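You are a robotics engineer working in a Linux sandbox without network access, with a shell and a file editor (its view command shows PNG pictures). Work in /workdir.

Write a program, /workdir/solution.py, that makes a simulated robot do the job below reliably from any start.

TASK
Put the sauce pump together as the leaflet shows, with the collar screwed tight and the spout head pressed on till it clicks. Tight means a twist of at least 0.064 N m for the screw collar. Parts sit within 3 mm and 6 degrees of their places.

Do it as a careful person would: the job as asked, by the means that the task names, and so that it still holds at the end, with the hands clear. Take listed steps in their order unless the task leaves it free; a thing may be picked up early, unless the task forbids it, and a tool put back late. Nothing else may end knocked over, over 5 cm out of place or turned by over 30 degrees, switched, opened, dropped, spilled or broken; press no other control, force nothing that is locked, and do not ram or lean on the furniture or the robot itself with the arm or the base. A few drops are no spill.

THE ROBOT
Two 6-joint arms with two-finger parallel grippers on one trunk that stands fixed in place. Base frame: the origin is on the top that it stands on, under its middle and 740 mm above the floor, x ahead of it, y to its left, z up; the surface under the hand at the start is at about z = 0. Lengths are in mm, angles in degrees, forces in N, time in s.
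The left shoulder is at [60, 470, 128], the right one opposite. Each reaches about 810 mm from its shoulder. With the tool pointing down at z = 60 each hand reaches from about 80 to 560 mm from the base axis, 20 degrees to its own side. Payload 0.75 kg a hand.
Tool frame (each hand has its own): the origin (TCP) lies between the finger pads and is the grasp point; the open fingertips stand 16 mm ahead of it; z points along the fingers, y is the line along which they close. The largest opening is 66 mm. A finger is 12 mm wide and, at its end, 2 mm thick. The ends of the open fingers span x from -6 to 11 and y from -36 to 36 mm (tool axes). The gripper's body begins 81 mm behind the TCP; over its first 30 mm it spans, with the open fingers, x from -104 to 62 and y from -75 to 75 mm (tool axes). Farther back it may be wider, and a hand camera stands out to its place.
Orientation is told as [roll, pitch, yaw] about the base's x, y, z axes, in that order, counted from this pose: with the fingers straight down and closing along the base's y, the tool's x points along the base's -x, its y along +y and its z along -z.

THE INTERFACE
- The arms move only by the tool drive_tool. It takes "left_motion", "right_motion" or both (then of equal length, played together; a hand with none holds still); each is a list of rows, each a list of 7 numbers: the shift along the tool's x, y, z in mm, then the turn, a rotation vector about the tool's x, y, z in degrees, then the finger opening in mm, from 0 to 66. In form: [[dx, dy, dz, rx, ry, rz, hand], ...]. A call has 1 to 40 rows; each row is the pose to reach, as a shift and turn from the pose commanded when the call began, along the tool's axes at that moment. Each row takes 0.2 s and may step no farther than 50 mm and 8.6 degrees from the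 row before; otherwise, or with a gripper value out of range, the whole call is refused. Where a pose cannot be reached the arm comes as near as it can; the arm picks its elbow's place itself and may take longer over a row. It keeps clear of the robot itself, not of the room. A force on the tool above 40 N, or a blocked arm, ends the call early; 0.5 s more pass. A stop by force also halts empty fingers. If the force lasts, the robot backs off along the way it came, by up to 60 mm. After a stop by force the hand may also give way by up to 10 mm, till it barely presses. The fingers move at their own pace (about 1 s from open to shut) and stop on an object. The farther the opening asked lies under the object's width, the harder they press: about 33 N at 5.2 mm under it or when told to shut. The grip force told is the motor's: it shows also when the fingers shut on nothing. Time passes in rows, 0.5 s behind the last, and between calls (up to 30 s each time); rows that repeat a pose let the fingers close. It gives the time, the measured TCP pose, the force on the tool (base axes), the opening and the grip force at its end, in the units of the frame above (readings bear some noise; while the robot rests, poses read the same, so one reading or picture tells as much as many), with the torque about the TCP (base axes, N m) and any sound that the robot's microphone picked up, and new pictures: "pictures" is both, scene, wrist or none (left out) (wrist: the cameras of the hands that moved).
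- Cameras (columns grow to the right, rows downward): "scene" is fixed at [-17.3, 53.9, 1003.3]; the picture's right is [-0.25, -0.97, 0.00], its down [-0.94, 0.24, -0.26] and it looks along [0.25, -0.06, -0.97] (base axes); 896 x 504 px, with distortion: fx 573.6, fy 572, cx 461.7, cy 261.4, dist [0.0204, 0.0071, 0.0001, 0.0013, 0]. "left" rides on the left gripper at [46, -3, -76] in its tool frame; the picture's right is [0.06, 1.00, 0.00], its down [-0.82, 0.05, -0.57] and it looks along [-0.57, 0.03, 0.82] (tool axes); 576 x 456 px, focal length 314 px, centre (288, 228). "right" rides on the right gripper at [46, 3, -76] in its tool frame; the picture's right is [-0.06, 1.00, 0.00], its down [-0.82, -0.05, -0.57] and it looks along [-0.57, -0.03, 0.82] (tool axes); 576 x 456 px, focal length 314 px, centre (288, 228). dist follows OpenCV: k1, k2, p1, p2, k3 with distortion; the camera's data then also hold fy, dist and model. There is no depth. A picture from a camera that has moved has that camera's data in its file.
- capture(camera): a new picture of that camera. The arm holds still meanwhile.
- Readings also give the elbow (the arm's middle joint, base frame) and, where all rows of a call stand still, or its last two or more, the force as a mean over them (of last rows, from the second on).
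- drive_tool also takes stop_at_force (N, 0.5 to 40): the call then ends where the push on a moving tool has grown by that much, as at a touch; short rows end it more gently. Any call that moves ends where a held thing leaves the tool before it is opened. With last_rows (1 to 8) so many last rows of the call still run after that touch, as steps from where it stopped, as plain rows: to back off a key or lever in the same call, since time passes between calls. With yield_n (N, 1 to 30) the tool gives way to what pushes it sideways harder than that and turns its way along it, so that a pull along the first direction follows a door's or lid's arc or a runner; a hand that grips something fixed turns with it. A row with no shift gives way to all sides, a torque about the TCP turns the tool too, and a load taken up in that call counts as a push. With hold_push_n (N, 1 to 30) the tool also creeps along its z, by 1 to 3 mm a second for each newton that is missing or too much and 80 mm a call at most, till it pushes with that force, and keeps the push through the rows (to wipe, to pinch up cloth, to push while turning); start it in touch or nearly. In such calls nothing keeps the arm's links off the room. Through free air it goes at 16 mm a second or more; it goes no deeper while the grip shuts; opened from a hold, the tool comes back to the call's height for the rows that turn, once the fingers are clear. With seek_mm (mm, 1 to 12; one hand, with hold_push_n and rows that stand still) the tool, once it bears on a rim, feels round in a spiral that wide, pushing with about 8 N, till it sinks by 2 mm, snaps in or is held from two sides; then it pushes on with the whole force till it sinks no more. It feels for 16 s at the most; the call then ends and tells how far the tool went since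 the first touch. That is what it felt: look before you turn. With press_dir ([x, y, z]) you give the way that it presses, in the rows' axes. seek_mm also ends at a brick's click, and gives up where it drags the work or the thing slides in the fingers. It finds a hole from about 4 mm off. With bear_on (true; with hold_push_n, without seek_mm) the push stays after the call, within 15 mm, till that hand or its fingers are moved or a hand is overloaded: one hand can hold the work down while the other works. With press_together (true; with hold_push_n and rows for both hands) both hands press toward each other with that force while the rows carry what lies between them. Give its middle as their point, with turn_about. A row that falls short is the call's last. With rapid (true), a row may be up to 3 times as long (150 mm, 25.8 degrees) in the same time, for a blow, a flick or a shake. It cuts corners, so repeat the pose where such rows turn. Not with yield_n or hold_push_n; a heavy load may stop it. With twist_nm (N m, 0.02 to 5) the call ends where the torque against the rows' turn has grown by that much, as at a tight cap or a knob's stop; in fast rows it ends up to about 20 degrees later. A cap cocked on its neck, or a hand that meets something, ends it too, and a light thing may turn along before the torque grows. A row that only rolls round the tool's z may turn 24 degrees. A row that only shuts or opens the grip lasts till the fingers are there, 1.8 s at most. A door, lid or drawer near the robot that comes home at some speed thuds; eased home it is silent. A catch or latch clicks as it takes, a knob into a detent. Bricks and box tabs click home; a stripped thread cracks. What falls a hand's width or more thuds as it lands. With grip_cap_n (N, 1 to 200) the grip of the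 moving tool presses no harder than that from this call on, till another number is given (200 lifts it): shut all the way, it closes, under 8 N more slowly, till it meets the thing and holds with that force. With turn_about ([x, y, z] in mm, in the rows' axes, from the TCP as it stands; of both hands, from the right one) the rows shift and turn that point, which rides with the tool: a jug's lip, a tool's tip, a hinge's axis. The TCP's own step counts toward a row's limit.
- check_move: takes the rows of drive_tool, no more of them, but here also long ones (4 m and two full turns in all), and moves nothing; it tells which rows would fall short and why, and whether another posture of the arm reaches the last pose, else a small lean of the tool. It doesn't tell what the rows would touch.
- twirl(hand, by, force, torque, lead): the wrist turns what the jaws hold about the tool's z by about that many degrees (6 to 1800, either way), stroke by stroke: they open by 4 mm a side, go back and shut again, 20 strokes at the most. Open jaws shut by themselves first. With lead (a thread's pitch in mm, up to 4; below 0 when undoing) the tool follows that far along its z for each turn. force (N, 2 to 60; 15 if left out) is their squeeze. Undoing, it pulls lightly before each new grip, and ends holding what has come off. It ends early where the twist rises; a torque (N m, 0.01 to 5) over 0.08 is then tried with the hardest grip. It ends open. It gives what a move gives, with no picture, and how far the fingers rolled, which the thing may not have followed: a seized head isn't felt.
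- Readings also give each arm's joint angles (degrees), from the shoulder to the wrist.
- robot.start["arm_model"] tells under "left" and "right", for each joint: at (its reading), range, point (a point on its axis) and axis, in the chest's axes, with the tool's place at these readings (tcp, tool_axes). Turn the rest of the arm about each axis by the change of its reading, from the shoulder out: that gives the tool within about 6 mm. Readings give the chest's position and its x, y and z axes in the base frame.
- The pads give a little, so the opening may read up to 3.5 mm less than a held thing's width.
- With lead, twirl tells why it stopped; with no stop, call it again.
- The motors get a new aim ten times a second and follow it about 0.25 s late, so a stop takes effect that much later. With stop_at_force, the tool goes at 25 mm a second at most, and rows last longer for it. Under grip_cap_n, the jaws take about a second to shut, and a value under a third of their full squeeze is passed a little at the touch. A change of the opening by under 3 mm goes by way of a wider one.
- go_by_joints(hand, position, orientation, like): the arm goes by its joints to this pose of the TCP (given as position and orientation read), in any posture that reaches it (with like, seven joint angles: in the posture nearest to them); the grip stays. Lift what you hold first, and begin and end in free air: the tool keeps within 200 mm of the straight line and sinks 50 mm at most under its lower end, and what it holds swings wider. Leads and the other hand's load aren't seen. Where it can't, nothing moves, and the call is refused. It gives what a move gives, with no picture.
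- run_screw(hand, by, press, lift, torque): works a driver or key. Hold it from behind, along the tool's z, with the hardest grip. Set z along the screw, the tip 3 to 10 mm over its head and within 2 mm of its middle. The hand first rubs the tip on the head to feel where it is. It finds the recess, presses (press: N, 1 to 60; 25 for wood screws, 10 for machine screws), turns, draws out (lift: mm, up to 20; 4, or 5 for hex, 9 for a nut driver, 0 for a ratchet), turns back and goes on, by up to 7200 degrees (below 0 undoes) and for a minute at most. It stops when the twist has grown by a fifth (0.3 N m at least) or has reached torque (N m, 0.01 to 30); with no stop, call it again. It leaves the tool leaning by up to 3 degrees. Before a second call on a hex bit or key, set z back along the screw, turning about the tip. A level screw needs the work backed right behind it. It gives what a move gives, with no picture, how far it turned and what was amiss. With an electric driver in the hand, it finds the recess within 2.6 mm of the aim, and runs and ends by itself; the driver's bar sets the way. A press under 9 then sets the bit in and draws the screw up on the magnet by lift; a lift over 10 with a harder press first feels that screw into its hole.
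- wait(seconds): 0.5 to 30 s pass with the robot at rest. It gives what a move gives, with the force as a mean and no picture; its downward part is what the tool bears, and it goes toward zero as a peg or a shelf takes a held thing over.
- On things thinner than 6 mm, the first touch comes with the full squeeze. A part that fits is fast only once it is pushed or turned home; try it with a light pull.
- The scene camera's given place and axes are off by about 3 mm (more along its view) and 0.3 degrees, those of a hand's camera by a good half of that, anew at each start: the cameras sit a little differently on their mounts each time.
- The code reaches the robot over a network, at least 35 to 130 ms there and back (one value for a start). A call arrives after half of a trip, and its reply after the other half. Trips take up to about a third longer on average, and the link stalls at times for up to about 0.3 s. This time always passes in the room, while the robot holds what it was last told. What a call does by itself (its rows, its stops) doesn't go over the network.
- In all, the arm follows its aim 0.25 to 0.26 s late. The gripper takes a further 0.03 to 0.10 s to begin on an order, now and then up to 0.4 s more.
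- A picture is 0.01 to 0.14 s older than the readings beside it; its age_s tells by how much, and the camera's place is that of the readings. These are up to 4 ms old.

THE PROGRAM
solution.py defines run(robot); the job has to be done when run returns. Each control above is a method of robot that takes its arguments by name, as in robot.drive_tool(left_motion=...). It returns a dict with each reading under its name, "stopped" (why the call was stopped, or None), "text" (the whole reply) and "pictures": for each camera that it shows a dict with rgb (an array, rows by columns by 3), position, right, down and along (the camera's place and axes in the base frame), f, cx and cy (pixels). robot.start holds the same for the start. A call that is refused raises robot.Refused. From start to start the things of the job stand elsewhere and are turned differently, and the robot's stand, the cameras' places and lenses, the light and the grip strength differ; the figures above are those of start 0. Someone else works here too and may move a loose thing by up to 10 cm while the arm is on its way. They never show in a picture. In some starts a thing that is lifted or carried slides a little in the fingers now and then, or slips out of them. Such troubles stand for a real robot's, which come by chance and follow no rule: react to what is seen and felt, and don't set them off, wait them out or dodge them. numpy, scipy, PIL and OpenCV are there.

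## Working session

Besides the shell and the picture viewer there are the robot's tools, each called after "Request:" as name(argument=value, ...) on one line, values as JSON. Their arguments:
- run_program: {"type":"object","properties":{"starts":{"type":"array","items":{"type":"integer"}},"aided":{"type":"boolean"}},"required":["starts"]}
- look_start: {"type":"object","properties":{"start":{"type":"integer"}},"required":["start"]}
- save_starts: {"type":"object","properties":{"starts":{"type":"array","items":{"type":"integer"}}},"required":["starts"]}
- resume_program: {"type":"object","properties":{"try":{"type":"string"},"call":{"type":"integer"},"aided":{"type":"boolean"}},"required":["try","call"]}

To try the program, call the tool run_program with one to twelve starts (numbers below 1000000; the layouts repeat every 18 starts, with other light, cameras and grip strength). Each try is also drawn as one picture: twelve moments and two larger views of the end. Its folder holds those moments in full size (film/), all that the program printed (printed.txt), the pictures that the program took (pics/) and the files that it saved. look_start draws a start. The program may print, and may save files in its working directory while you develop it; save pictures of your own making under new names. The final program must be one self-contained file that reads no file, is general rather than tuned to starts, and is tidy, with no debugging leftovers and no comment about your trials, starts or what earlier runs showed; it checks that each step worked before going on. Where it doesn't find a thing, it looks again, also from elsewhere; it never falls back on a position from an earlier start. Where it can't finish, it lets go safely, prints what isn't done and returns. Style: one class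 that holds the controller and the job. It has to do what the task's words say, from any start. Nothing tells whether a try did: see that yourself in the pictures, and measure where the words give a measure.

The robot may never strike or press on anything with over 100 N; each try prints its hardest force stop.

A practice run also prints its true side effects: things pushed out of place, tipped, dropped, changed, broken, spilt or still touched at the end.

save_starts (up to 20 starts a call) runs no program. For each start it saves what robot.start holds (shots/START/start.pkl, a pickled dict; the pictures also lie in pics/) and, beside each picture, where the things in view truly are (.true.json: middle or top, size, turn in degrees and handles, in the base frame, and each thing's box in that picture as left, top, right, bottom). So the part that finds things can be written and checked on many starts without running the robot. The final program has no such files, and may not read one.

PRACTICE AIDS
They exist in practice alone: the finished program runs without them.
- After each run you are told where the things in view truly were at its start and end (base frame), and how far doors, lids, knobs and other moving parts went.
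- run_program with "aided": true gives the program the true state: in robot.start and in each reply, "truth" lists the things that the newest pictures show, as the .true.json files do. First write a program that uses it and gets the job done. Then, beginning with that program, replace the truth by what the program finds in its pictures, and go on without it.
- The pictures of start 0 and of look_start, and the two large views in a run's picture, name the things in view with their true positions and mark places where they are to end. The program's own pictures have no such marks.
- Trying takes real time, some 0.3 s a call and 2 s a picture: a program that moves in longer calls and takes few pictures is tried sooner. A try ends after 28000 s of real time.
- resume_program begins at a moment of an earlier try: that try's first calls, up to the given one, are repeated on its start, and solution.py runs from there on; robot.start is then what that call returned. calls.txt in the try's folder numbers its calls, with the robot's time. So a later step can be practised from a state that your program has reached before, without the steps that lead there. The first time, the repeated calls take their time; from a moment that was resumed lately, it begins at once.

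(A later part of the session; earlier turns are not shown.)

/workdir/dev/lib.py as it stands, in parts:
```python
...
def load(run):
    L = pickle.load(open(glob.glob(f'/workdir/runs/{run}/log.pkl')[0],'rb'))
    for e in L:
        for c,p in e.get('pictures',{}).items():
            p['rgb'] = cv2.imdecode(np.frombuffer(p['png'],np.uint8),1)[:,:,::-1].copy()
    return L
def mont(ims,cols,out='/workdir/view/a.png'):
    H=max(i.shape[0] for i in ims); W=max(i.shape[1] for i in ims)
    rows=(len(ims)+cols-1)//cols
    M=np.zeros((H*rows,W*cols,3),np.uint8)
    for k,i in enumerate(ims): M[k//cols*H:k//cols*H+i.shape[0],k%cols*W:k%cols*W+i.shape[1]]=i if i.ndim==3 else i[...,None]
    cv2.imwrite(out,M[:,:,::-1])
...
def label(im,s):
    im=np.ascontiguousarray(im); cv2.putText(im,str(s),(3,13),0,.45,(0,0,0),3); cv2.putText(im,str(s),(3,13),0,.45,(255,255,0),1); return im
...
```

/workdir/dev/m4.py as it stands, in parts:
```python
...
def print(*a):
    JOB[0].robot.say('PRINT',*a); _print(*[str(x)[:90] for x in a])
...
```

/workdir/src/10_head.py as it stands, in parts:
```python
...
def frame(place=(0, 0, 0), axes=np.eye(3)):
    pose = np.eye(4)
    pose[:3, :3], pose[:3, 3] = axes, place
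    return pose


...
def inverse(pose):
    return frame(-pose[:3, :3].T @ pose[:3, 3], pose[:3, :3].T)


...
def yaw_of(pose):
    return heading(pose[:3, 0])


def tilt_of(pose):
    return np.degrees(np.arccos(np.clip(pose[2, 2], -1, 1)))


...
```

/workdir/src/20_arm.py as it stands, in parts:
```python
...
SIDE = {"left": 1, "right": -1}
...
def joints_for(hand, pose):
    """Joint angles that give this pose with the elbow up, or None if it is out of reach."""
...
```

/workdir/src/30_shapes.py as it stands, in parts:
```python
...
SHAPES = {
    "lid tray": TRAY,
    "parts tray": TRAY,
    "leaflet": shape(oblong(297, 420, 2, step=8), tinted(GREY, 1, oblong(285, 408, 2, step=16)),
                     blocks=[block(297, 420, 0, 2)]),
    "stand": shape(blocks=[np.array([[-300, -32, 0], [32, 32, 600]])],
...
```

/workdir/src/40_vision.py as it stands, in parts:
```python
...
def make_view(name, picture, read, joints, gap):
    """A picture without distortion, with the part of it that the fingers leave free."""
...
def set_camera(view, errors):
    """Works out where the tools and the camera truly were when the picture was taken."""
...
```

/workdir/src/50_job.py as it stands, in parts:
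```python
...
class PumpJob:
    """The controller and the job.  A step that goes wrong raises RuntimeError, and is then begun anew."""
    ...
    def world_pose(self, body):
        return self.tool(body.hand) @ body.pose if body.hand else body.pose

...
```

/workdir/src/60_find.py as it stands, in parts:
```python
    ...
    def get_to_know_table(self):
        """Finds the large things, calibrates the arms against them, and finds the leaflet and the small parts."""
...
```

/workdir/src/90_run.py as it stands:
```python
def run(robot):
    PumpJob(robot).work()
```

Request:
run_program(starts=[100,101,102,103,104,105,106,107,108,109,110,111], aided=false)

```text
start 100: the program ran to its end; ended at 1208 s after 651 calls; force stops 0; side effects: none; picture: runs/032_start100/film.png
truly, at the start (base frame, mm): sauce jar middle [245.0, 110.0, 43.0], turned 97.0 degrees; pump lid middle [313.0, 327.0, 19.0], turned -6.0 degrees; pump barrel middle [447.0, 52.0, 51.0], turned 102.0 degrees; valve ball middle [391.0, 6.0, 8.0], turned -111.0 degrees; pump spring middle [451.0, -252.0, 18.0], turned -158.0 degrees; plunger middle [407.0, -101.0, 47.0], turned -77.0 degrees; screw collar middle [331.0, -88.0, 13.0], turned -27.0 degrees; spout head middle [135.0, -136.0, 17.0], turned 143.0 degrees; green parts tray middle [306.0, -123.0, 8.0], turned -89.0 degrees; sauce pump leaflet middle [609.0, 102.0, 133.0], turned -89.0 degrees; green lid tray middle [313.0, 327.0, 5.0], turned -96.0 degrees; glass cloth middle [578.0, -256.0, 27.0], its own corners [[540.0, -300.0, 1.0], [548.0, -385.0, 6.0], [612.0, -285.0, 1.0], [522.0, -140.0, 11.0]], 17% lying open
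truly, at the end (base frame, mm): sauce jar middle [246.0, 108.0, 43.0], turned 97.0 degrees; pump lid middle [246.0, 108.0, 92.0], turned -84.0 degrees; pump barrel middle [246.0, 108.0, 75.0], turned 93.0 degrees; plunger middle [247.0, 109.0, 131.0], turned -105.0 degrees; screw collar middle [246.0, 108.0, 122.0], turned -15.0 degrees; spout head middle [274.0, 112.0, 176.0], turned 96.0 degrees; teal t-shirt middle [382.0, 583.0, 44.0], its own corners (two of the hem, then the upper outer ends) [[288.0, 575.0, 3.0], [392.0, 601.0, 2.0], [301.0, 454.0, 12.0], [313.0, 642.0, 1.0]], the middle of its top edge [492.0, 551.0, 5.0], 12% lying open; green lid tray middle [313.0, 327.0, 5.0], turned -96.0 degrees; detergent capsule middle [121.0, -722.0, 296.0], turned 180.0 degrees; box of nitrile gloves middle [480.0, -800.0, 241.0], turned 90.0 degrees; glass cloth middle [578.0, -256.0, 27.0], its own corners [[540.0, -300.0, 1.0], [548.0, -385.0, 6.0], [612.0, -285.0, 1.0], [522.0, -140.0, 11.0]], 17% lying open; green parts tray middle [306.0, -123.0, 8.0], turned -89.0 degrees; detergent capsule middle [-33.0, -722.0, 296.0], turned -179.0 degrees
Setback: the spring wasn't where it had been.
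The pump is put together.

start 101: the program ran to its end; ended at 996 s after 542 calls; force stops 0; side effects: none; picture: runs/032_start101/film.png
truly, at the start (base frame, mm): sauce jar middle [191.0, 65.0, 43.0], turned -87.0 degrees; pump lid middle [220.0, 286.0, 19.0], turned 4.0 degrees; pump barrel middle [347.0, -239.0, 51.0], turned -32.0 degrees; valve ball middle [263.0, -146.0, 12.0], turned -179.0 degrees; pump spring middle [75.0, -284.0, 18.0], turned 3.0 degrees; plunger middle [196.0, -71.0, 43.0], turned 178.0 degrees; screw collar middle [166.0, -180.0, 13.0], turned 74.0 degrees; spout head middle [279.0, -339.0, 17.0], turned 28.0 degrees; teal t-shirt middle [282.0, 533.0, 44.0], its own corners (two of the hem, then the upper outer ends) [[188.0, 525.0, 3.0], [292.0, 551.0, 2.0], [201.0, 404.0, 12.0], [213.0, 592.0, 1.0]], the middle of its top edge [392.0, 501.0, 5.0], 12% lying open; glass cloth middle [477.0, -307.0, 27.0], its own corners [[439.0, -350.0, 1.0], [448.0, -436.0, 6.0], [512.0, -335.0, 1.0], [422.0, -190.0, 11.0]], 17% lying open; green lid tray middle [220.0, 286.0, 5.0], turned -86.0 degrees; green parts tray middle [200.0, -170.0, 8.0], turned -90.0 degrees
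truly, at the end (base frame, mm): sauce jar middle [191.0, 65.0, 43.0], turned -88.0 degrees; pump lid middle [191.0, 64.0, 92.0], turned -88.0 degrees; pump barrel middle [191.0, 64.0, 75.0], turned -2.0 degrees; plunger middle [191.0, 65.0, 131.0], turned -152.0 degrees; screw collar middle [191.0, 64.0, 122.0], turned -17.0 degrees; spout head middle [164.0, 64.0, 177.0], turned -89.0 degrees; teal t-shirt middle [282.0, 533.0, 44.0], its own corners (two of the hem, then the upper outer ends) [[188.0, 525.0, 3.0], [292.0, 551.0, 2.0], [201.0, 404.0, 12.0], [213.0, 592.0, 1.0]], the middle of its top edge [392.0, 501.0, 5.0], 12% lying open; green lid tray middle [220.0, 286.0, 5.0], turned -86.0 degrees; glass cloth middle [477.0, -307.0, 27.0], its own corners [[439.0, -350.0, 1.0], [448.0, -436.0, 6.0], [512.0, -335.0, 1.0], [422.0, -190.0, 11.0]], 17% lying open; green parts tray middle [200.0, -170.0, 8.0], turned -90.0 degrees; box of nitrile gloves middle [380.0, -850.0, 241.0], turned 90.0 degrees; detergent capsule middle [21.0, -772.0, 296.0], turned 180.0 degrees
The pump is put together.

start 102: the program ran to its end; ended at 1001 s after 553 calls; force stops 0; side effects: none; picture: runs/032_start102/film.png
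truly, at the start (base frame, mm): sauce jar middle [202.0, 99.0, 43.0], turned -52.0 degrees; pump lid middle [175.0, 315.0, 19.0], turned 3.0 degrees; pump barrel middle [54.0, -248.0, 51.0], turned 98.0 degrees; valve ball middle [345.0, 163.0, 8.0], turned 112.0 degrees; pump spring middle [366.0, -95.0, 18.0], turned -166.0 degrees; plunger middle [345.0, -43.0, 43.0], turned 169.0 degrees; screw collar middle [229.0, -250.0, 9.0], turned -54.0 degrees; spout head middle [186.0, -84.0, 21.0], turned -120.0 degrees; teal t-shirt middle [282.0, 583.0, 44.0], its own corners (two of the hem, then the upper outer ends) [[188.0, 575.0, 3.0], [292.0, 601.0, 2.0], [201.0, 454.0, 12.0], [213.0, 642.0, 1.0]], the middle of its top edge [392.0, 551.0, 5.0], 12% lying open; glass cloth middle [477.0, -257.0, 27.0], its own corners [[439.0, -300.0, 1.0], [448.0, -386.0, 6.0], [512.0, -285.0, 1.0], [422.0, -140.0, 11.0]], 17% lying open; green lid tray middle [175.0, 315.0, 5.0], turned -87.0 degrees; box of nitrile gloves middle [380.0, -800.0, 241.0], turned 90.0 degrees; sauce pump leaflet middle [509.0, 134.0, 133.0], turned -92.0 degrees; green parts tray middle [200.0, -120.0, 8.0], turned -90.0 degrees; box of nitrile gloves middle [520.0, -800.0, 241.0], turned 90.0 degrees
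truly, at the end (base frame, mm): sauce jar middle [203.0, 99.0, 43.0], turned -53.0 degrees; pump lid middle [204.0, 99.0, 92.0], turned -53.0 degrees; pump barrel middle [204.0, 99.0, 75.0], turned 34.0 degrees; plunger middle [204.0, 99.0, 131.0], turned 145.0 degrees; screw collar middle [204.0, 99.0, 122.0], turned 159.0 degrees; spout head middle [182.0, 82.0, 176.0], turned -53.0 degrees; teal t-shirt middle [282.0, 583.0, 44.0], its own corners (two of the hem, then the upper outer ends) [[188.0, 575.0, 3.0], [292.0, 601.0, 2.0], [201.0, 454.0, 12.0], [213.0, 642.0, 1.0]], the middle of its top edge [392.0, 551.0, 5.0], 12% lying open; green lid tray middle [175.0, 315.0, 5.0], turned -87.0 degrees; glass cloth middle [477.0, -257.0, 27.0], its own corners [[439.0, -300.0, 1.0], [448.0, -386.0, 6.0], [512.0, -285.0, 1.0], [422.0, -140.0, 11.0]], 17% lying open; box of nitrile gloves middle [380.0, -800.0, 241.0], turned 90.0 degrees; detergent capsule middle [21.0, -722.0, 296.0], turned 180.0 degrees; sauce pump leaflet middle [509.0, 134.0, 133.0], turned -92.0 degrees; box of nitrile gloves middle [520.0, -800.0, 241.0], turned 90.0 degrees; green parts tray middle [200.0, -120.0, 8.0], turned -90.0 degrees
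The pump is put together.

start 103: the program ran to its end; ended at 1447 s after 812 calls; force stops 0; side effects: none; picture: runs/032_start103/film.png
truly, at the start (base frame, mm): sauce jar middle [237.0, 98.0, 43.0], turned -96.0 degrees; pump lid middle [246.0, 338.0, 19.0], turned 0.0 degrees; pump barrel middle [374.0, 28.0, 51.0], turned -120.0 degrees; valve ball middle [87.0, -164.0, 8.0], turned 30.0 degrees; pump spring middle [310.0, -52.0, 22.0], turned 176.0 degrees; plunger middle [385.0, 192.0, 43.0], turned 80.0 degrees; screw collar middle [230.0, -313.0, 9.0], turned -161.0 degrees; spout head middle [224.0, -275.0, 17.0], turned 80.0 degrees; sauce pump leaflet middle [549.0, 120.0, 133.0], turned -89.0 degrees; green parts tray middle [250.0, -120.0, 8.0], turned -90.0 degrees; glass cloth middle [528.0, -256.0, 27.0], its own corners [[490.0, -300.0, 1.0], [498.0, -385.0, 6.0], [562.0, -285.0, 1.0], [472.0, -140.0, 11.0]], 17% lying open; green lid tray middle [246.0, 338.0, 5.0], turned -90.0 degrees
truly, at the end (base frame, mm): sauce jar middle [238.0, 97.0, 43.0], turned -97.0 degrees; pump lid middle [238.0, 96.0, 92.0], turned -98.0 degrees; pump barrel middle [238.0, 96.0, 75.0], turned -101.0 degrees; plunger middle [237.0, 97.0, 131.0], turned 39.0 degrees; screw collar middle [238.0, 96.0, 122.0], turned 79.0 degrees; spout head middle [210.0, 100.0, 176.0], turned -97.0 degrees; teal t-shirt middle [332.0, 583.0, 44.0], its own corners (two of the hem, then the upper outer ends) [[238.0, 575.0, 3.0], [342.0, 601.0, 2.0], [251.0, 454.0, 12.0], [263.0, 642.0, 1.0]], the middle of its top edge [442.0, 551.0, 5.0], 12% lying open; green lid tray middle [246.0, 338.0, 5.0], turned -90.0 degrees; detergent capsule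 middle [71.0, -722.0, 296.0], turned 180.0 degrees; glass cloth middle [528.0, -256.0, 27.0], its own corners [[490.0, -300.0, 1.0], [498.0, -385.0, 6.0], [562.0, -285.0, 1.0], [472.0, -140.0, 11.0]], 17% lying open; box of nitrile gloves middle [430.0, -800.0, 241.0], turned 90.0 degrees; green parts tray middle [250.0, -120.0, 8.0], turned -90.0 degrees; sauce pump leaflet middle [549.0, 120.0, 133.0], turned -89.0 degrees
Setback: the fingers missed the barrel.
Setback: the spring didn't go into its place.
The pump is put together.

start 104: the program ran to its end; ended at 576 s after 272 calls; force stops 0; side effects: none; picture: runs/032_start104/film.png
truly, at the start (base frame, mm): sauce jar middle [259.0, 101.0, 43.0], turned 85.0 degrees; pump lid middle [268.0, 337.0, 19.0], turned -3.0 degrees; pump barrel middle [440.0, 41.0, 51.0], turned 27.0 degrees; valve ball middle [349.0, -144.0, 12.0], turned -173.0 degrees; pump spring middle [409.0, -59.0, 22.0], turned 32.0 degrees; plunger middle [222.0, -169.0, 47.0], turned -79.0 degrees; screw collar middle [258.0, -232.0, 9.0], turned 95.0 degrees; spout head middle [437.0, -166.0, 21.0], turned 67.0 degrees; green parts tray middle [300.0, -120.0, 8.0], turned -90.0 degrees; green lid tray middle [268.0, 337.0, 5.0], turned -93.0 degrees; sauce pump leaflet middle [600.0, 100.0, 133.0], turned -90.0 degrees; glass cloth middle [578.0, -256.0, 27.0], its own corners [[540.0, -300.0, 1.0], [548.0, -385.0, 6.0], [612.0, -285.0, 1.0], [522.0, -140.0, 11.0]], 17% lying open
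truly, at the end (base frame, mm): sauce jar middle [259.0, 101.0, 43.0], turned 85.0 degrees; pump lid middle [259.0, 104.0, 96.0], turned -95.0 degrees; pump barrel middle [259.0, 105.0, 79.0], turned -3.0 degrees; valve ball middle [349.0, -144.0, 12.0], turned -173.0 degrees; pump spring middle [409.0, -59.0, 22.0], turned 32.0 degrees; plunger middle [222.0, -169.0, 47.0], turned -79.0 degrees; screw collar middle [258.0, -232.0, 9.0], turned 95.0 degrees; spout head middle [437.0, -166.0, 21.0], turned 67.0 degrees; teal t-shirt middle [382.0, 583.0, 44.0], its own corners (two of the hem, then the upper outer ends) [[288.0, 575.0, 3.0], [392.0, 601.0, 2.0], [301.0, 454.0, 12.0], [313.0, 642.0, 1.0]], the middle of its top edge [492.0, 551.0, 5.0], 12% lying open; green lid tray middle [268.0, 337.0, 5.0], turned -93.0 degrees; box of nitrile gloves middle [480.0, -800.0, 241.0], turned 90.0 degrees; glass cloth middle [578.0, -256.0, 27.0], its own corners [[540.0, -300.0, 1.0], [548.0, -385.0, 6.0], [612.0, -285.0, 1.0], [522.0, -140.0, 11.0]], 17% lying open; green parts tray middle [300.0, -120.0, 8.0], turned -90.0 degrees
Setback: the lid didn't sit in its place.
Setback: the barrel didn't sit in its place.
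Setback: the barrel wasn't where it had been.
Setback: the barrel wasn't where it had been.
Setback: the barrel wasn't where it had been.
Setback: the barrel wasn't where it had been.
Setback: the barrel wasn't where it had been.
Setback: the barrel wasn't where it had been.
Not fitted: barrel, ball, spring, plunger, collar, head

start 105: the program ran to its end; ended at 1114 s after 635 calls; force stops 0; side effects: none; picture: runs/032_start105/film.png
truly, at the start (base frame, mm): sauce jar middle [182.0, 89.0, 43.0], turned -86.0 degrees; pump lid middle [166.0, 296.0, 19.0], turned -3.0 degrees; pump barrel middle [100.0, -274.0, 51.0], turned -62.0 degrees; valve ball middle [372.0, -178.0, 8.0], turned 85.0 degrees; pump spring middle [303.0, -82.0, 22.0], turned -151.0 degrees; plunger middle [185.0, -266.0, 43.0], turned 164.0 degrees; screw collar middle [288.0, 101.0, 9.0], turned 18.0 degrees; spout head middle [269.0, -272.0, 17.0], turned -27.0 degrees; sauce pump leaflet middle [507.0, 114.0, 133.0], turned -89.0 degrees; green parts tray middle [200.0, -120.0, 8.0], turned -90.0 degrees; glass cloth middle [477.0, -257.0, 27.0], its own corners [[439.0, -300.0, 1.0], [448.0, -386.0, 6.0], [512.0, -285.0, 1.0], [422.0, -140.0, 11.0]], 17% lying open; green lid tray middle [200.0, 320.0, 5.0], turned -90.0 degrees
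truly, at the end (base frame, mm): sauce jar middle [184.0, 87.0, 43.0], turned -88.0 degrees; pump lid middle [184.0, 87.0, 92.0], turned -89.0 degrees; pump barrel middle [184.0, 87.0, 75.0], turned 89.0 degrees; plunger middle [184.0, 86.0, 131.0], turned 103.0 degrees; screw collar middle [184.0, 87.0, 122.0], turned 47.0 degrees; spout head middle [157.0, 85.0, 176.0], turned -89.0 degrees; teal t-shirt middle [282.0, 583.0, 44.0], its own corners (two of the hem, then the upper outer ends) [[188.0, 575.0, 3.0], [292.0, 601.0, 2.0], [201.0, 454.0, 12.0], [213.0, 642.0, 1.0]], the middle of its top edge [392.0, 551.0, 5.0], 12% lying open; green lid tray middle [200.0, 320.0, 5.0], turned -90.0 degrees; glass cloth middle [477.0, -257.0, 27.0], its own corners [[439.0, -300.0, 1.0], [448.0, -386.0, 6.0], [512.0, -285.0, 1.0], [422.0, -140.0, 11.0]], 17% lying open; detergent capsule middle [21.0, -722.0, 296.0], turned 180.0 degrees; green parts tray middle [200.0, -120.0, 8.0], turned -90.0 degrees; sauce pump leaflet middle [507.0, 114.0, 133.0], turned -89.0 degrees
The pump is put together.

start 106: the program ran to its end; ended at 1056 s after 570 calls; force stops 0; side effects: none; picture: runs/032_start106/film.png
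truly, at the start (base frame, mm): sauce jar middle [281.0, 119.0, 43.0], turned -91.0 degrees; pump lid middle [290.0, 325.0, 19.0], turned -4.0 degrees; pump barrel middle [465.0, -226.0, 51.0], turned 3.0 degrees; valve ball middle [201.0, -104.0, 12.0], turned 99.0 degrees; pump spring middle [387.0, 178.0, 18.0], turned -79.0 degrees; plunger middle [449.0, -31.0, 43.0], turned 68.0 degrees; screw collar middle [104.0, -146.0, 9.0], turned 16.0 degrees; spout head middle [408.0, 49.0, 17.0], turned -60.0 degrees; green parts tray middle [300.0, -120.0, 8.0], turned -90.0 degrees; green lid tray middle [290.0, 325.0, 5.0], turned -94.0 degrees; glass cloth middle [578.0, -256.0, 27.0], its own corners [[540.0, -300.0, 1.0], [548.0, -385.0, 6.0], [612.0, -285.0, 1.0], [522.0, -140.0, 11.0]], 17% lying open; sauce pump leaflet middle [600.0, 100.0, 133.0], turned -90.0 degrees
truly, at the end (base frame, mm): sauce jar middle [282.0, 118.0, 43.0], turned -91.0 degrees; pump lid middle [282.0, 117.0, 92.0], turned -92.0 degrees; pump barrel middle [282.0, 117.0, 75.0], turned -5.0 degrees; plunger middle [282.0, 117.0, 131.0], turned 145.0 degrees; screw collar middle [282.0, 117.0, 122.0], turned -20.0 degrees; spout head middle [254.0, 118.0, 177.0], turned -92.0 degrees; teal t-shirt middle [382.0, 583.0, 44.0], its own corners (two of the hem, then the upper outer ends) [[288.0, 575.0, 3.0], [392.0, 601.0, 2.0], [301.0, 454.0, 12.0], [313.0, 642.0, 1.0]], the middle of its top edge [492.0, 551.0, 5.0], 12% lying open; green lid tray middle [290.0, 325.0, 5.0], turned -94.0 degrees; detergent capsule middle [121.0, -722.0, 296.0], turned 180.0 degrees; glass cloth middle [578.0, -256.0, 27.0], its own corners [[540.0, -300.0, 1.0], [548.0, -385.0, 6.0], [612.0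, -285.0, 1.0], [522.0, -140.0, 11.0]], 17% lying open; green parts tray middle [300.0, -120.0, 8.0], turned -90.0 degrees; detergent capsule middle [-33.0, -722.0, 296.0], turned -179.0 degrees
The pump is put together.

start 107: the program ran to its end; ended at 964 s after 552 calls; force stops 0; side effects: none; picture: runs/032_start107/film.png
truly, at the start (base frame, mm): sauce jar middle [186.0, 112.0, 43.0], turned -16.0 degrees; pump lid middle [236.0, 337.0, 19.0], turned 1.0 degrees; pump barrel middle [48.0, -253.0, 51.0], turned 49.0 degrees; valve ball middle [50.0, 80.0, 8.0], turned 156.0 degrees; pump spring middle [208.0, -104.0, 22.0], turned 8.0 degrees; plunger middle [182.0, -62.0, 47.0], turned -92.0 degrees; screw collar middle [204.0, -270.0, 9.0], turned 141.0 degrees; spout head middle [335.0, -199.0, 21.0], turned 66.0 degrees; teal t-shirt middle [282.0, 583.0, 44.0], its own corners (two of the hem, then the upper outer ends) [[188.0, 575.0, 3.0], [292.0, 601.0, 2.0], [201.0, 454.0, 12.0], [213.0, 642.0, 1.0]], the middle of its top edge [392.0, 551.0, 5.0], 12% lying open; glass cloth middle [478.0, -256.0, 27.0], its own corners [[440.0, -300.0, 1.0], [448.0, -386.0, 6.0], [512.0, -285.0, 1.0], [422.0, -140.0, 11.0]], 17% lying open; green lid tray middle [236.0, 337.0, 5.0], turned -89.0 degrees; green parts tray middle [200.0, -120.0, 8.0], turned -90.0 degrees; sauce pump leaflet middle [503.0, 111.0, 133.0], turned -88.0 degrees
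truly, at the end (base frame, mm): sauce jar middle [186.0, 111.0, 43.0], turned -16.0 degrees; pump lid middle [187.0, 111.0, 92.0], turned -17.0 degrees; pump barrel middle [187.0, 111.0, 75.0], turned -110.0 degrees; plunger middle [187.0, 111.0, 131.0], turned -113.0 degrees; screw collar middle [187.0, 111.0, 122.0], turned 120.0 degrees; spout head middle [179.0, 85.0, 176.0], turned -17.0 degrees; teal t-shirt middle [282.0, 583.0, 44.0], its own corners (two of the hem, then the upper outer ends) [[188.0, 575.0, 3.0], [292.0, 601.0, 2.0], [201.0, 454.0, 12.0], [213.0, 642.0, 1.0]], the middle of its top edge [392.0, 551.0, 5.0], 12% lying open; green lid tray middle [236.0, 337.0, 5.0], turned -89.0 degrees; glass cloth middle [478.0, -256.0, 27.0], its own corners [[440.0, -300.0, 1.0], [448.0, -386.0, 6.0], [512.0, -285.0, 1.0], [422.0, -140.0, 11.0]], 17% lying open; box of nitrile gloves middle [380.0, -800.0, 241.0], turned 90.0 degrees; sauce pump leaflet middle [503.0, 111.0, 133.0], turned -88.0 degrees; green parts tray middle [200.0, -120.0, 8.0], turned -90.0 degrees; sealed bin liner carton middle [400.0, -810.0, 24.0], turned -179.0 degrees
The pump is put together.

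start 108: the program ran to its end; ended at 1204 s after 674 calls; force stops 0; side effects: none; picture: runs/032_start108/film.png
truly, at the start (base frame, mm): sauce jar middle [347.0, 107.0, 43.0], turned 130.0 degrees; pump lid middle [322.0, 346.0, 19.0], turned -1.0 degrees; pump barrel middle [316.0, -279.0, 51.0], turned 141.0 degrees; valve ball middle [177.0, -253.0, 8.0], turned -19.0 degrees; pump spring middle [249.0, -113.0, 22.0], turned 57.0 degrees; plunger middle [128.0, -187.0, 43.0], turned 37.0 degrees; screw collar middle [197.0, 155.0, 9.0], turned -71.0 degrees; spout head middle [431.0, -167.0, 17.0], turned -70.0 degrees; green parts tray middle [300.0, -120.0, 8.0], turned -90.0 degrees; sauce pump leaflet middle [600.0, 100.0, 133.0], turned -90.0 degrees; green lid tray middle [336.0, 340.0, 5.0], turned -91.0 degrees; glass cloth middle [577.0, -257.0, 27.0], its own corners [[539.0, -300.0, 1.0], [548.0, -386.0, 6.0], [612.0, -285.0, 1.0], [522.0, -140.0, 11.0]], 17% lying open
truly, at the end (base frame, mm): sauce jar middle [348.0, 107.0, 43.0], turned 130.0 degrees; pump lid middle [349.0, 107.0, 92.0], turned -51.0 degrees; pump barrel middle [349.0, 107.0, 75.0], turned -144.0 degrees; plunger middle [348.0, 108.0, 131.0], turned -16.0 degrees; screw collar middle [349.0, 107.0, 122.0], turned -149.0 degrees; spout head middle [369.0, 125.0, 176.0], turned 129.0 degrees; teal t-shirt middle [382.0, 583.0, 44.0], its own corners (two of the hem, then the upper outer ends) [[288.0, 575.0, 3.0], [392.0, 601.0, 2.0], [301.0, 454.0, 12.0], [313.0, 642.0, 1.0]], the middle of its top edge [492.0, 551.0, 5.0], 12% lying open; green lid tray middle [336.0, 340.0, 5.0], turned -91.0 degrees; glass cloth middle [577.0, -257.0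, 27.0], its own corners [[539.0, -300.0, 1.0], [548.0, -386.0, 6.0], [612.0, -285.0, 1.0], [522.0, -140.0, 11.0]], 17% lying open; green parts tray middle [300.0, -120.0, 8.0], turned -90.0 degrees; detergent capsule middle [-33.0, -722.0, 296.0], turned -179.0 degrees
Setback: the arm fell short.
The pump is put together.

start 109: the program ran to its end; ended at 1088 s after 585 calls; force stops 0; side effects: none; picture: runs/032_start109/film.png
truly, at the start (base frame, mm): sauce jar middle [185.0, 103.0, 43.0], turned -94.0 degrees; pump lid middle [226.0, 318.0, 19.0], turned -21.0 degrees; pump barrel middle [74.0, -273.0, 51.0], turned -108.0 degrees; valve ball middle [135.0, -38.0, 18.0], turned -109.0 degrees; pump spring middle [171.0, -252.0, 18.0], turned -98.0 degrees; plunger middle [304.0, 103.0, 43.0], turned 149.0 degrees; screw collar middle [232.0, -160.0, 13.0], turned 75.0 degrees; spout head middle [320.0, -173.0, 17.0], turned -63.0 degrees; teal t-shirt middle [282.0, 583.0, 44.0], its own corners (two of the hem, then the upper outer ends) [[188.0, 575.0, 3.0], [292.0, 601.0, 2.0], [201.0, 454.0, 12.0], [213.0, 642.0, 1.0]], the middle of its top edge [392.0, 551.0, 5.0], 12% lying open; green lid tray middle [200.0, 320.0, 5.0], turned -90.0 degrees; glass cloth middle [478.0, -256.0, 27.0], its own corners [[440.0, -300.0, 1.0], [448.0, -386.0, 6.0], [512.0, -285.0, 1.0], [422.0, -140.0, 11.0]], 17% lying open; sauce pump leaflet middle [505.0, 121.0, 133.0], turned -89.0 degrees; green parts tray middle [200.0, -120.0, 8.0], turned -90.0 degrees
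truly, at the end (base frame, mm): sauce jar middle [185.0, 103.0, 43.0], turned -94.0 degrees; pump lid middle [185.0, 103.0, 92.0], turned -95.0 degrees; pump barrel middle [185.0, 103.0, 75.0], turned 82.0 degrees; plunger middle [185.0, 102.0, 131.0], turned 79.0 degrees; screw collar middle [185.0, 103.0, 122.0], turned 57.0 degrees; spout head middle [157.0, 104.0, 176.0], turned -95.0 degrees; teal t-shirt middle [282.0, 583.0, 44.0], its own corners (two of the hem, then the upper outer ends) [[188.0, 575.0, 3.0], [292.0, 601.0, 2.0], [201.0, 454.0, 12.0], [213.0, 642.0, 1.0]], the middle of its top edge [392.0, 551.0, 5.0], 12% lying open; green lid tray middle [200.0, 320.0, 5.0], turned -90.0 degrees; glass cloth middle [478.0, -256.0, 27.0], its own corners [[440.0, -300.0, 1.0], [448.0, -386.0, 6.0], [512.0, -285.0, 1.0], [422.0, -140.0, 11.0]], 17% lying open; sauce pump leaflet middle [505.0, 121.0, 133.0], turned -89.0 degrees; green parts tray middle [200.0, -121.0, 8.0], turned -90.0 degrees
The pump is put together.

start 110: the program ran to its end; ended at 1396 s after 858 calls; force stops 0; side effects: none; picture: runs/032_start110/film.png
truly, at the start (base frame, mm): sauce jar middle [298.0, 61.0, 43.0], turned 0.0 degrees; pump lid middle [273.0, 268.0, 19.0], turned 6.0 degrees; pump barrel middle [225.0, -194.0, 55.0], turned -130.0 degrees; valve ball middle [379.0, -315.0, 8.0], turned 74.0 degrees; pump spring middle [431.0, -242.0, 18.0], turned -178.0 degrees; plunger middle [-33.0, -139.0, 43.0], turned 51.0 degrees; screw collar middle [234.0, -318.0, 9.0], turned -28.0 degrees; spout head middle [393.0, -98.0, 17.0], turned 15.0 degrees; green parts tray middle [250.0, -170.0, 8.0], turned -90.0 degrees; sauce pump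 leaflet middle [560.0, 64.0, 133.0], turned -90.0 degrees; glass cloth middle [527.0, -307.0, 27.0], its own corners [[489.0, -350.0, 1.0], [498.0, -436.0, 6.0], [562.0, -335.0, 1.0], [472.0, -190.0, 11.0]], 17% lying open; green lid tray middle [271.0, 285.0, 5.0], turned -94.0 degrees
truly, at the end (base frame, mm): sauce jar middle [298.0, 61.0, 43.0], turned 0.0 degrees; pump lid middle [298.0, 60.0, 92.0], turned 0.0 degrees; pump barrel middle [297.0, 59.0, 75.0], turned 180.0 degrees; pump spring middle [136.0, -38.0, 18.0], turned -37.0 degrees; plunger middle [-33.0, -139.0, 43.0], turned 51.0 degrees; screw collar middle [234.0, -318.0, 9.0], turned -28.0 degrees; spout head middle [393.0, -98.0, 17.0], turned 15.0 degrees; teal t-shirt middle [332.0, 533.0, 44.0], its own corners (two of the hem, then the upper outer ends) [[238.0, 525.0, 3.0], [342.0, 551.0, 2.0], [251.0, 404.0, 12.0], [263.0, 592.0, 1.0]], the middle of its top edge [442.0, 501.0, 5.0], 12% lying open; green lid tray middle [271.0, 285.0, 5.0], turned -94.0 degrees; glass cloth middle [527.0, -307.0, 27.0], its own corners [[489.0, -350.0, 1.0], [498.0, -436.0, 6.0], [562.0, -335.0, 1.0], [472.0, -190.0, 11.0]], 17% lying open; green parts tray middle [250.0, -170.0, 8.0], turned -90.0 degrees; box of nitrile gloves middle [430.0, -850.0, 241.0], turned 90.0 degrees
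Setback: the spring slid in the fingers.
Setback: the spring slid in the fingers.
Setback: the spring wasn't where it had been.
Setback: the spring didn't go into its place.
Setback: the spring slid in the fingers.
Setback: the spring slid in the fingers.
Setback: the spring didn't go into its place.
Not fitted: spring, plunger, collar, head

start 111: the program ran to its end; ended at 1048 s after 589 calls; force stops 0; side effects: none; picture: runs/032_start111/film.png
truly, at the start (base frame, mm): sauce jar middle [182.0, 89.0, 43.0], turned -102.0 degrees; pump lid middle [192.0, 311.0, 19.0], turned 3.0 degrees; pump barrel middle [340.0, 164.0, 51.0], turned -132.0 degrees; valve ball middle [123.0, -110.0, 12.0], turned 91.0 degrees; pump spring middle [280.0, -61.0, 22.0], turned 167.0 degrees; plunger middle [342.0, -211.0, 43.0], turned 116.0 degrees; screw collar middle [205.0, -244.0, 9.0], turned -140.0 degrees; spout head middle [317.0, 44.0, 17.0], turned -130.0 degrees; sauce pump leaflet middle [502.0, 118.0, 133.0], turned -87.0 degrees; green parts tray middle [200.0, -120.0, 8.0], turned -90.0 degrees; glass cloth middle [477.0, -257.0, 27.0], its own corners [[439.0, -300.0, 1.0], [448.0, -386.0, 6.0], [512.0, -285.0, 1.0], [422.0, -140.0, 11.0]], 17% lying open; green lid tray middle [192.0, 311.0, 5.0], turned -87.0 degrees
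truly, at the end (base frame, mm): sauce jar middle [184.0, 86.0, 43.0], turned -104.0 degrees; pump lid middle [184.0, 86.0, 92.0], turned -105.0 degrees; pump barrel middle [184.0, 85.0, 75.0], turned 162.0 degrees; plunger middle [184.0, 86.0, 131.0], turned -22.0 degrees; screw collar middle [184.0, 85.0, 122.0], turned 69.0 degrees; spout head middle [158.0, 93.0, 177.0], turned -105.0 degrees; teal t-shirt middle [282.0, 583.0, 44.0], its own corners (two of the hem, then the upper outer ends) [[188.0, 575.0, 3.0], [292.0, 601.0, 2.0], [201.0, 454.0, 12.0], [213.0, 642.0, 1.0]], the middle of its top edge [392.0, 551.0, 5.0], 12% lying open; green lid tray middle [192.0, 311.0, 5.0], turned -87.0 degrees; glass cloth middle [477.0, -257.0, 27.0], its own corners [[439.0, -300.0, 1.0], [448.0, -386.0, 6.0], [512.0, -285.0, 1.0], [422.0, -140.0, 11.0]], 17% lying open; sauce pump leaflet middle [502.0, 118.0, 133.0], turned -87.0 degrees; green parts tray middle [200.0, -120.0, 8.0], turned -90.0 degrees
The pump is put together.
```

```bash
cd /workdir && cp solution.py old/solution_032.py && ls runs/032_start104 runs/032_start104/pics | head -30; ls runs/032_start104/pics | wc -l; sed -n 1,4p runs/032_start104/calls.txt | cut -c1-300; cat runs/032_start104/pics/$(ls runs/032_start104/pics | grep json | sed -n 30p) | head -c 900
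```

```text
runs/032_start104:
calls.txt
film
film.png
pics
printed.txt
solution.py

runs/032_start104/pics:
000_left.json
000_left.png
000_right.json
000_right.png
000_scene.json
000_scene.png
004_left.json
004_left.png
007_left.json
007_left.png
009_left.json
009_left.png
012_left.json
012_left.png
015_left.json
015_left.png
018_left.json
018_left.png
020_left.json
020_left.png
023_left.json
154
1 4.0 s drive_tool
2 6.5 s drive_tool
3 7.3 s drive_tool
4 11.8 s drive_tool
{"position": [277.1, 285.7, 239.6], "right": [0.998, -0.0625, -0.0086], "down": [-0.047, -0.8279, 0.5589], "along": [-0.0421, -0.5574, -0.8292], "f": 314.3, "cx": 288.0, "cy": 228.0, "age_s": 0.047}
```

View /workdir/runs/032_start104/film.png

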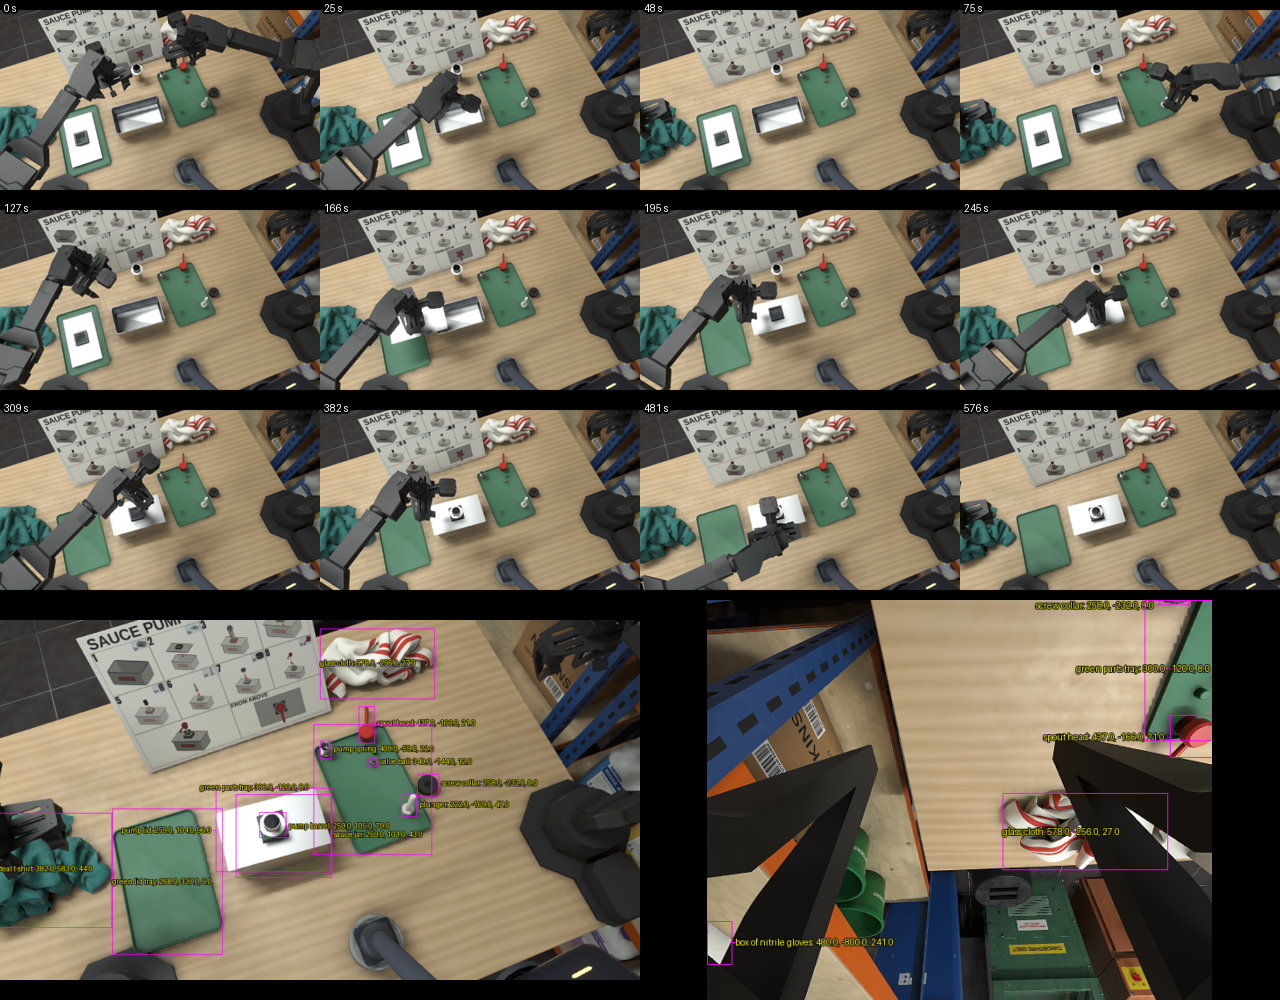

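Request:
save_starts(starts=[104,110,100,103])

```text
shots/104: start.pkl, pics/000_scene.true.json, pics/000_right.true.json, pics/000_left.true.json
shots/110: start.pkl, pics/000_scene.true.json, pics/000_right.true.json, pics/000_left.true.json
shots/100: start.pkl, pics/000_scene.true.json, pics/000_right.true.json, pics/000_left.true.json
shots/103: start.pkl, pics/000_scene.true.json, pics/000_right.true.json, pics/000_left.true.json
```

```bash
cd /workdir && ls runs/032_start104/pics | grep png | tr '\n' ' ' | sed 's/.png//g'; echo; awk '{printf "%s:%s ", $1,$2}' runs/032_start104/calls.txt | cut -c1-2200; grep -v drive_tool runs/032_start104/calls.txt | tr '\n' ';'; echo; ls runs/032_start110/pics | grep png | tr '\n' ' ' | sed 's/.png//g; s/_left/l/g; s/_right/r/g'
```

```text
000_left 000_right 000_scene 004_left 007_left 009_left 012_left 015_left 018_left 020_left 023_left 026_left 030_right 033_right 035_right 038_right 040_right 043_right 046_right 049_right 051_right 054_scene 057_left 059_left 062_left 064_left 068_left 071_left 075_left 080_left 082_left 104_left 106_left 111_left 113_left 115_left 118_left 122_left 126_left 129_left 131_left 152_left 154_left 157_left 159_left 161_left 164_left 168_left 171_left 175_left 177_left 241_left 243_left 247_left 249_left 252_left 254_left 258_left 261_left 263_left 265_left 270_left 272_left 274_left 276_left 281_left 283_left 285_left 288_left 292_left 294_left 296_left 299_left 303_left 305_left 307_left 310_left 
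1:4.0 2:6.5 3:7.3 4:11.8 5:12.6 6:15.9 7:16.6 8:19.9 9:20.6 10:24.9 11:25.7 12:30.1 13:30.9 14:34.5 15:35.3 16:40.2 17:40.9 18:44.4 19:45.2 20:48.0 21:50.2 22:51.0 23:55.5 24:56.3 25:59.7 26:60.5 27:63.7 28:64.5 29:68.7 30:69.5 31:73.9 32:74.7 33:78.3 34:79.1 35:83.9 36:84.7 37:88.1 38:88.9 39:91.7 40:91.7 41:126.9 42:127.7 43:131.6 44:132.3 45:138.0 46:138.8 47:143.9 48:144.6 49:146.9 50:149.1 51:149.9 52:152.1 53:153.5 54:154.3 55:156.0 56:157.8 57:158.6 58:163.4 59:165.6 60:167.7 61:168.5 62:171.8 63:172.5 64:174.8 65:177.0 66:177.9 67:178.9 68:179.9 69:180.9 70:181.8 71:182.8 72:183.8 73:184.8 74:185.7 75:186.7 76:187.7 77:188.6 78:189.4 79:190.4 80:192.7 81:194.8 82:195.5 83:200.4 84:201.2 85:202.8 86:203.6 87:208.4 88:209.2 89:214.1 90:214.8 91:219.2 92:220.0 93:222.3 94:223.1 95:225.3 96:227.5 97:228.9 98:229.6 99:231.2 100:233.0 101:233.7 102:236.2 103:238.4 104:239.1 105:242.4 106:243.2 107:245.5 108:246.4 109:247.4 110:248.4 111:249.4 112:250.3 113:251.3 114:252.3 115:253.3 116:254.2 117:255.2 118:256.2 119:257.1 120:258.1 121:258.9 122:260.7 123:263.1 124:265.1 125:265.9 126:270.8 127:271.5 128:278.1 129:278.9 130:285.3 131:286.1 132:289.8 133:290.6 134:292.8 135:293.6 136:295.8 137:298.0 138:299.4 139:300.1 140:301.4 141:303.1 142:303.9 143:308.8 144:311.0 145:311.7 146:314.2 147:315.0 148:317.3 149:319.5 150:321.6 151:323.8 152:326.0 153:327.0 154:327.9 155:328.9 156:329.9 157:330.8 158:331.8 159:332.8 160:333.8 161:334.7 162:335.7 163:336.7 164:337.6 165:338.6 166:339.8 167:340.8 168:341.8 169:342.8 170:343.8 171:344.8 172:345.7 173:346.7 174:347.7 175:348.7 176:349.6 177:350.6 178:351.6 179:352.5 180:353.5 181:354.5 182:355.5 183:356.4 184:357.4 185:358.4 186:359.4 187:360.3 188:361.3 189:362.3 190:363.2 191:364.2 192:365.2 193:366.1 194:367.1 195:368.1 196:369.1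 197:370.0 198:371.0 199:372.0 200:372.9 201:373.9 202:374.9 203:375.7 204:377.1 205:379.4 206:382.3 207:383.1 208:387.9 209:388.7 210:390.3 211:391.1 212:395.9 213:396.7 214:401.6 215:402.3 216:408.5 217:409.3 218:416.2 219:416.9 220:418.7 221:419.5 222:425.5 223:426.3 224:431.4 225:432.1 226:438.6 227:439.4 228:446.3 229:447.1 230:448.8 231:449.6 232:455.9 233:456.6 234:461.7 235:462.5 2
40 91.7 s capture;86 203.6 s go_by_joints;211 391.1 s go_by_joints;221 419.5 s go_by_joints;231 449.6 s go_by_joints;241 480.6 s go_by_joints;251 510.7 s go_by_joints;261 541.1 s go_by_joints;271 571.2 s go_by_joints;
000l 000r 000_scene 004l 007l 009l 012l 015l 018l 020l 023l 026l 030r 033r 035r 038r 041r 044r 046r 049r 052r 055_scene 058l 061l 065l 068l 072l 076l 098l 101l 105r 109r 113r 116r 120r 132r 134r 137r 140l 145l 148l 151l 155l 157l 221l 224l 227r 231r 235r 238r 245r 248r 264r 268r 271r 274r 288r 291r 295r 297r 318r 342r 350r 357r 374r 378r 380r 382r 384r 386r 390l 393l 409l 412l 415l 417l 428l 441l 453l 466l 479l 493l 504l 515l 527l 539l 556l 571l 582l 591l 593l 595l 610l 614l 623l 634l 636l 638l 655l 658l 661l 670l 683l 685l 687l 703l 706l 709l 711l 730l 747l 763l 777l 794l 810l 822l 837l 851l 866l 882l 895l 903l 916l 
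```

```bash
cd /workdir && export OMP_NUM_THREADS=1 && cat > dev/off.py <<'E'
# views from the pictures of a run without a log
exec(open('/workdir/dev/fl.py').read())
np.set_printoptions(precision=1,suppress=True,linewidth=200)
def cam_of(p): return frame(p['position'],Rotation.from_matrix(np.array([p[k] for k in ('right','down','along')]).T).as_matrix())
class Off:
    def __init__(s,run):
        s.D='/workdir/runs/'+run; s.start=pickle.load(open(f'/workdir/shots/{run.split("start")[1]}/start.pkl','rb'))
        s.job=PumpJob(Record(start=s.start)); s.mount={h:inverse(s.job.read[h])@cam_of(s.start['pictures'][h]) for h in SIDE}
        s.files={int(os.path.basename(f)[:3]):f for f in sorted(glob.glob(s.D+'/pics/*.png')) if not os.path.basename(f).startswith('000')}
    def view(s,n,gap=66.):
        f=s.files[n]; c=f[:-4].split('_')[-1]; p=json.load(open(f[:-4]+'.json')); p['rgb']=cv2.imread(f)[:,:,::-1].copy()
        rd,q=dict(s.job.read),dict(s.job.joints)
        if c!='scene': rd[c]=cam_of(p)@inverse(s.mount[c]); q[c]=joints_for(c,rd[c])
        v=make_view(c,p,rd,q,gap); set_camera(v,s.job.errors); return v
    def cal(s):
        ck=s.D+'/off.pkl'; job=s.job
        if os.path.exists(ck):
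            job.errors,job.things,job.fixtures=pickle.load(open(ck,'rb'))
            for b in (*job.things.values(),*job.fixtures.values()): b.shape=SHAPES[b.name]
            return job
        sc=[n for n,f in s.files.items() if 'scene' in f][0]
        V=[s.view(sc)]+[s.view(n) for n in s.files if n<sc]
        job.survey=lambda *a: V; job.views_of=lambda *a,**k: []; job.find_again=lambda n: False
        try: job.get_to_know_table()
        except RuntimeError as e: print(e)
        pickle.dump((job.errors,job.things,job.fixtures),open(ck,'wb')); return job
def say(b,job=None):
    w=job.world_pose(b) if job else b.pose
    return f"{b.name} {w[:3,3]} yaw{yaw_of(w):.1f} tilt{tilt_of(w):.1f} {w[:2,2]*57.3} m{b.match:.2f} s{b.seen:.0f}"
E
cat > /tmp/a.py <<'E'
exec(open('/workdir/dev/off.py').read())
o=Off('032_start104'); job=o.cal()
for b in job.things.values(): print(say(b))
print(job.errors)
for n in o.files:
    if 54<n<200:
        v=o.view(n); print(n,v.tools['left'][:3,3],end='; ')
mont([label(o.view(n).rgb,n) for n in (80,82,104,106,111,113,122,126,129,131,152,154)],4)
E
python /tmp/a.py
```

```text
the jar's label wasn't found
lid [270.9 336.3   3.8] yaw177.0 tilt0.1 [ 0. -0.] m0.71 s1239
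lid tray [270.9 336.4   0.2] yaw87.0 tilt0.1 [-0.1 -0.1] m0.64 s699
parts tray [ 303.7 -121.9    0.1] yaw90.1 tilt0.2 [-0.1  0.1] m0.58 s1130
jar [262.4  99.1  -0.2] yaw85.0 tilt0.1 [ 0.1 -0. ] m0.58 s1543
collar [ 261.6 -234.3   -1. ] yaw0.0 tilt0.0 [0. 0.] m0.55 s1014
head [ 416.3 -158.3    3.5] yaw-22.7 tilt0.0 [0. 0.] m0.57 s1000
barrel [444.6  38.7   0. ] yaw0.0 tilt0.0 [0. 0.] m0.58 s884
plunger [ 225.8 -171.6    4. ] yaw0.0 tilt0.0 [0. 0.] m0.68 s567
spring [413.  -61.2   4. ] yaw-0.0 tilt0.0 [0. 0.] m0.52 s623
ball [ 353.4 -146.4    4. ] yaw5.3 tilt0.0 [0. 0.] m0.48 s366
{'left': array([-0.3,  0.7, -0.1,  0.7, -1.1,  1.8, -0. , -0.1,  0.1, -0.2, -0.3, -1.7, -0.8,  2.4, -0. ,  0.1,  0.1,  0.9,  0. , -0.2]), 'right': array([ 0.3, -0.1,  0.1, -0.9, -3.3, -0.4, -0. ,  0. , -0. ,  0.2, -0. , -6.1, -1.3,  0.5, -0. ,  0.3,  0.2,  0.4, -1.6, -0.6]), 'scene': array([ 0.1,  0.1,  0.1,  2.9, -1.3, -0.2])}
57 [367.8 180.8 186.2]; 59 [243.9 230.9 186.9]; 62 [128.9 101.4 183.9]; 64 [277.6 334.   84.3]; 68 [273.2 335.4  56.8]; 71 [273.9 335.5  35.3]; 75 [272.3 334.   66.9]; 80 [274.9 236.1 163.6]; 82 [261.8  99.7 130. ]; 104 [280.3 164.1 190. ]; 106 [201.  120.7 185.9]; 111 [280.7 164.4 187.8]; 113 [201.2 121.8 185.5]; 115 [262.3  96.8 157.1]; 118 [263.   98.2 134. ]; 122 [261.7  98.1 113.4]; 126 [261.4  98.3 141.5]; 129 [275.  238.8 165.9]; 131 [260.9 100.1 131.4]; 152 [279.  164.3 190.2]; 154 [200.1 121.5 186.2]; 157 [459.8 129.6 140.1]; 159 [352.4  35.6 137.1]; 161 [439.4  44.5 150.3]; 164 [441.6  41.3 126.9]; 168 [444.4  37.8 109.3]; 171 [445.4  39.1 136.7]; 175 [273.4  78.5 236. ]; 177 [262.6 102.1 229.9]; 
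```

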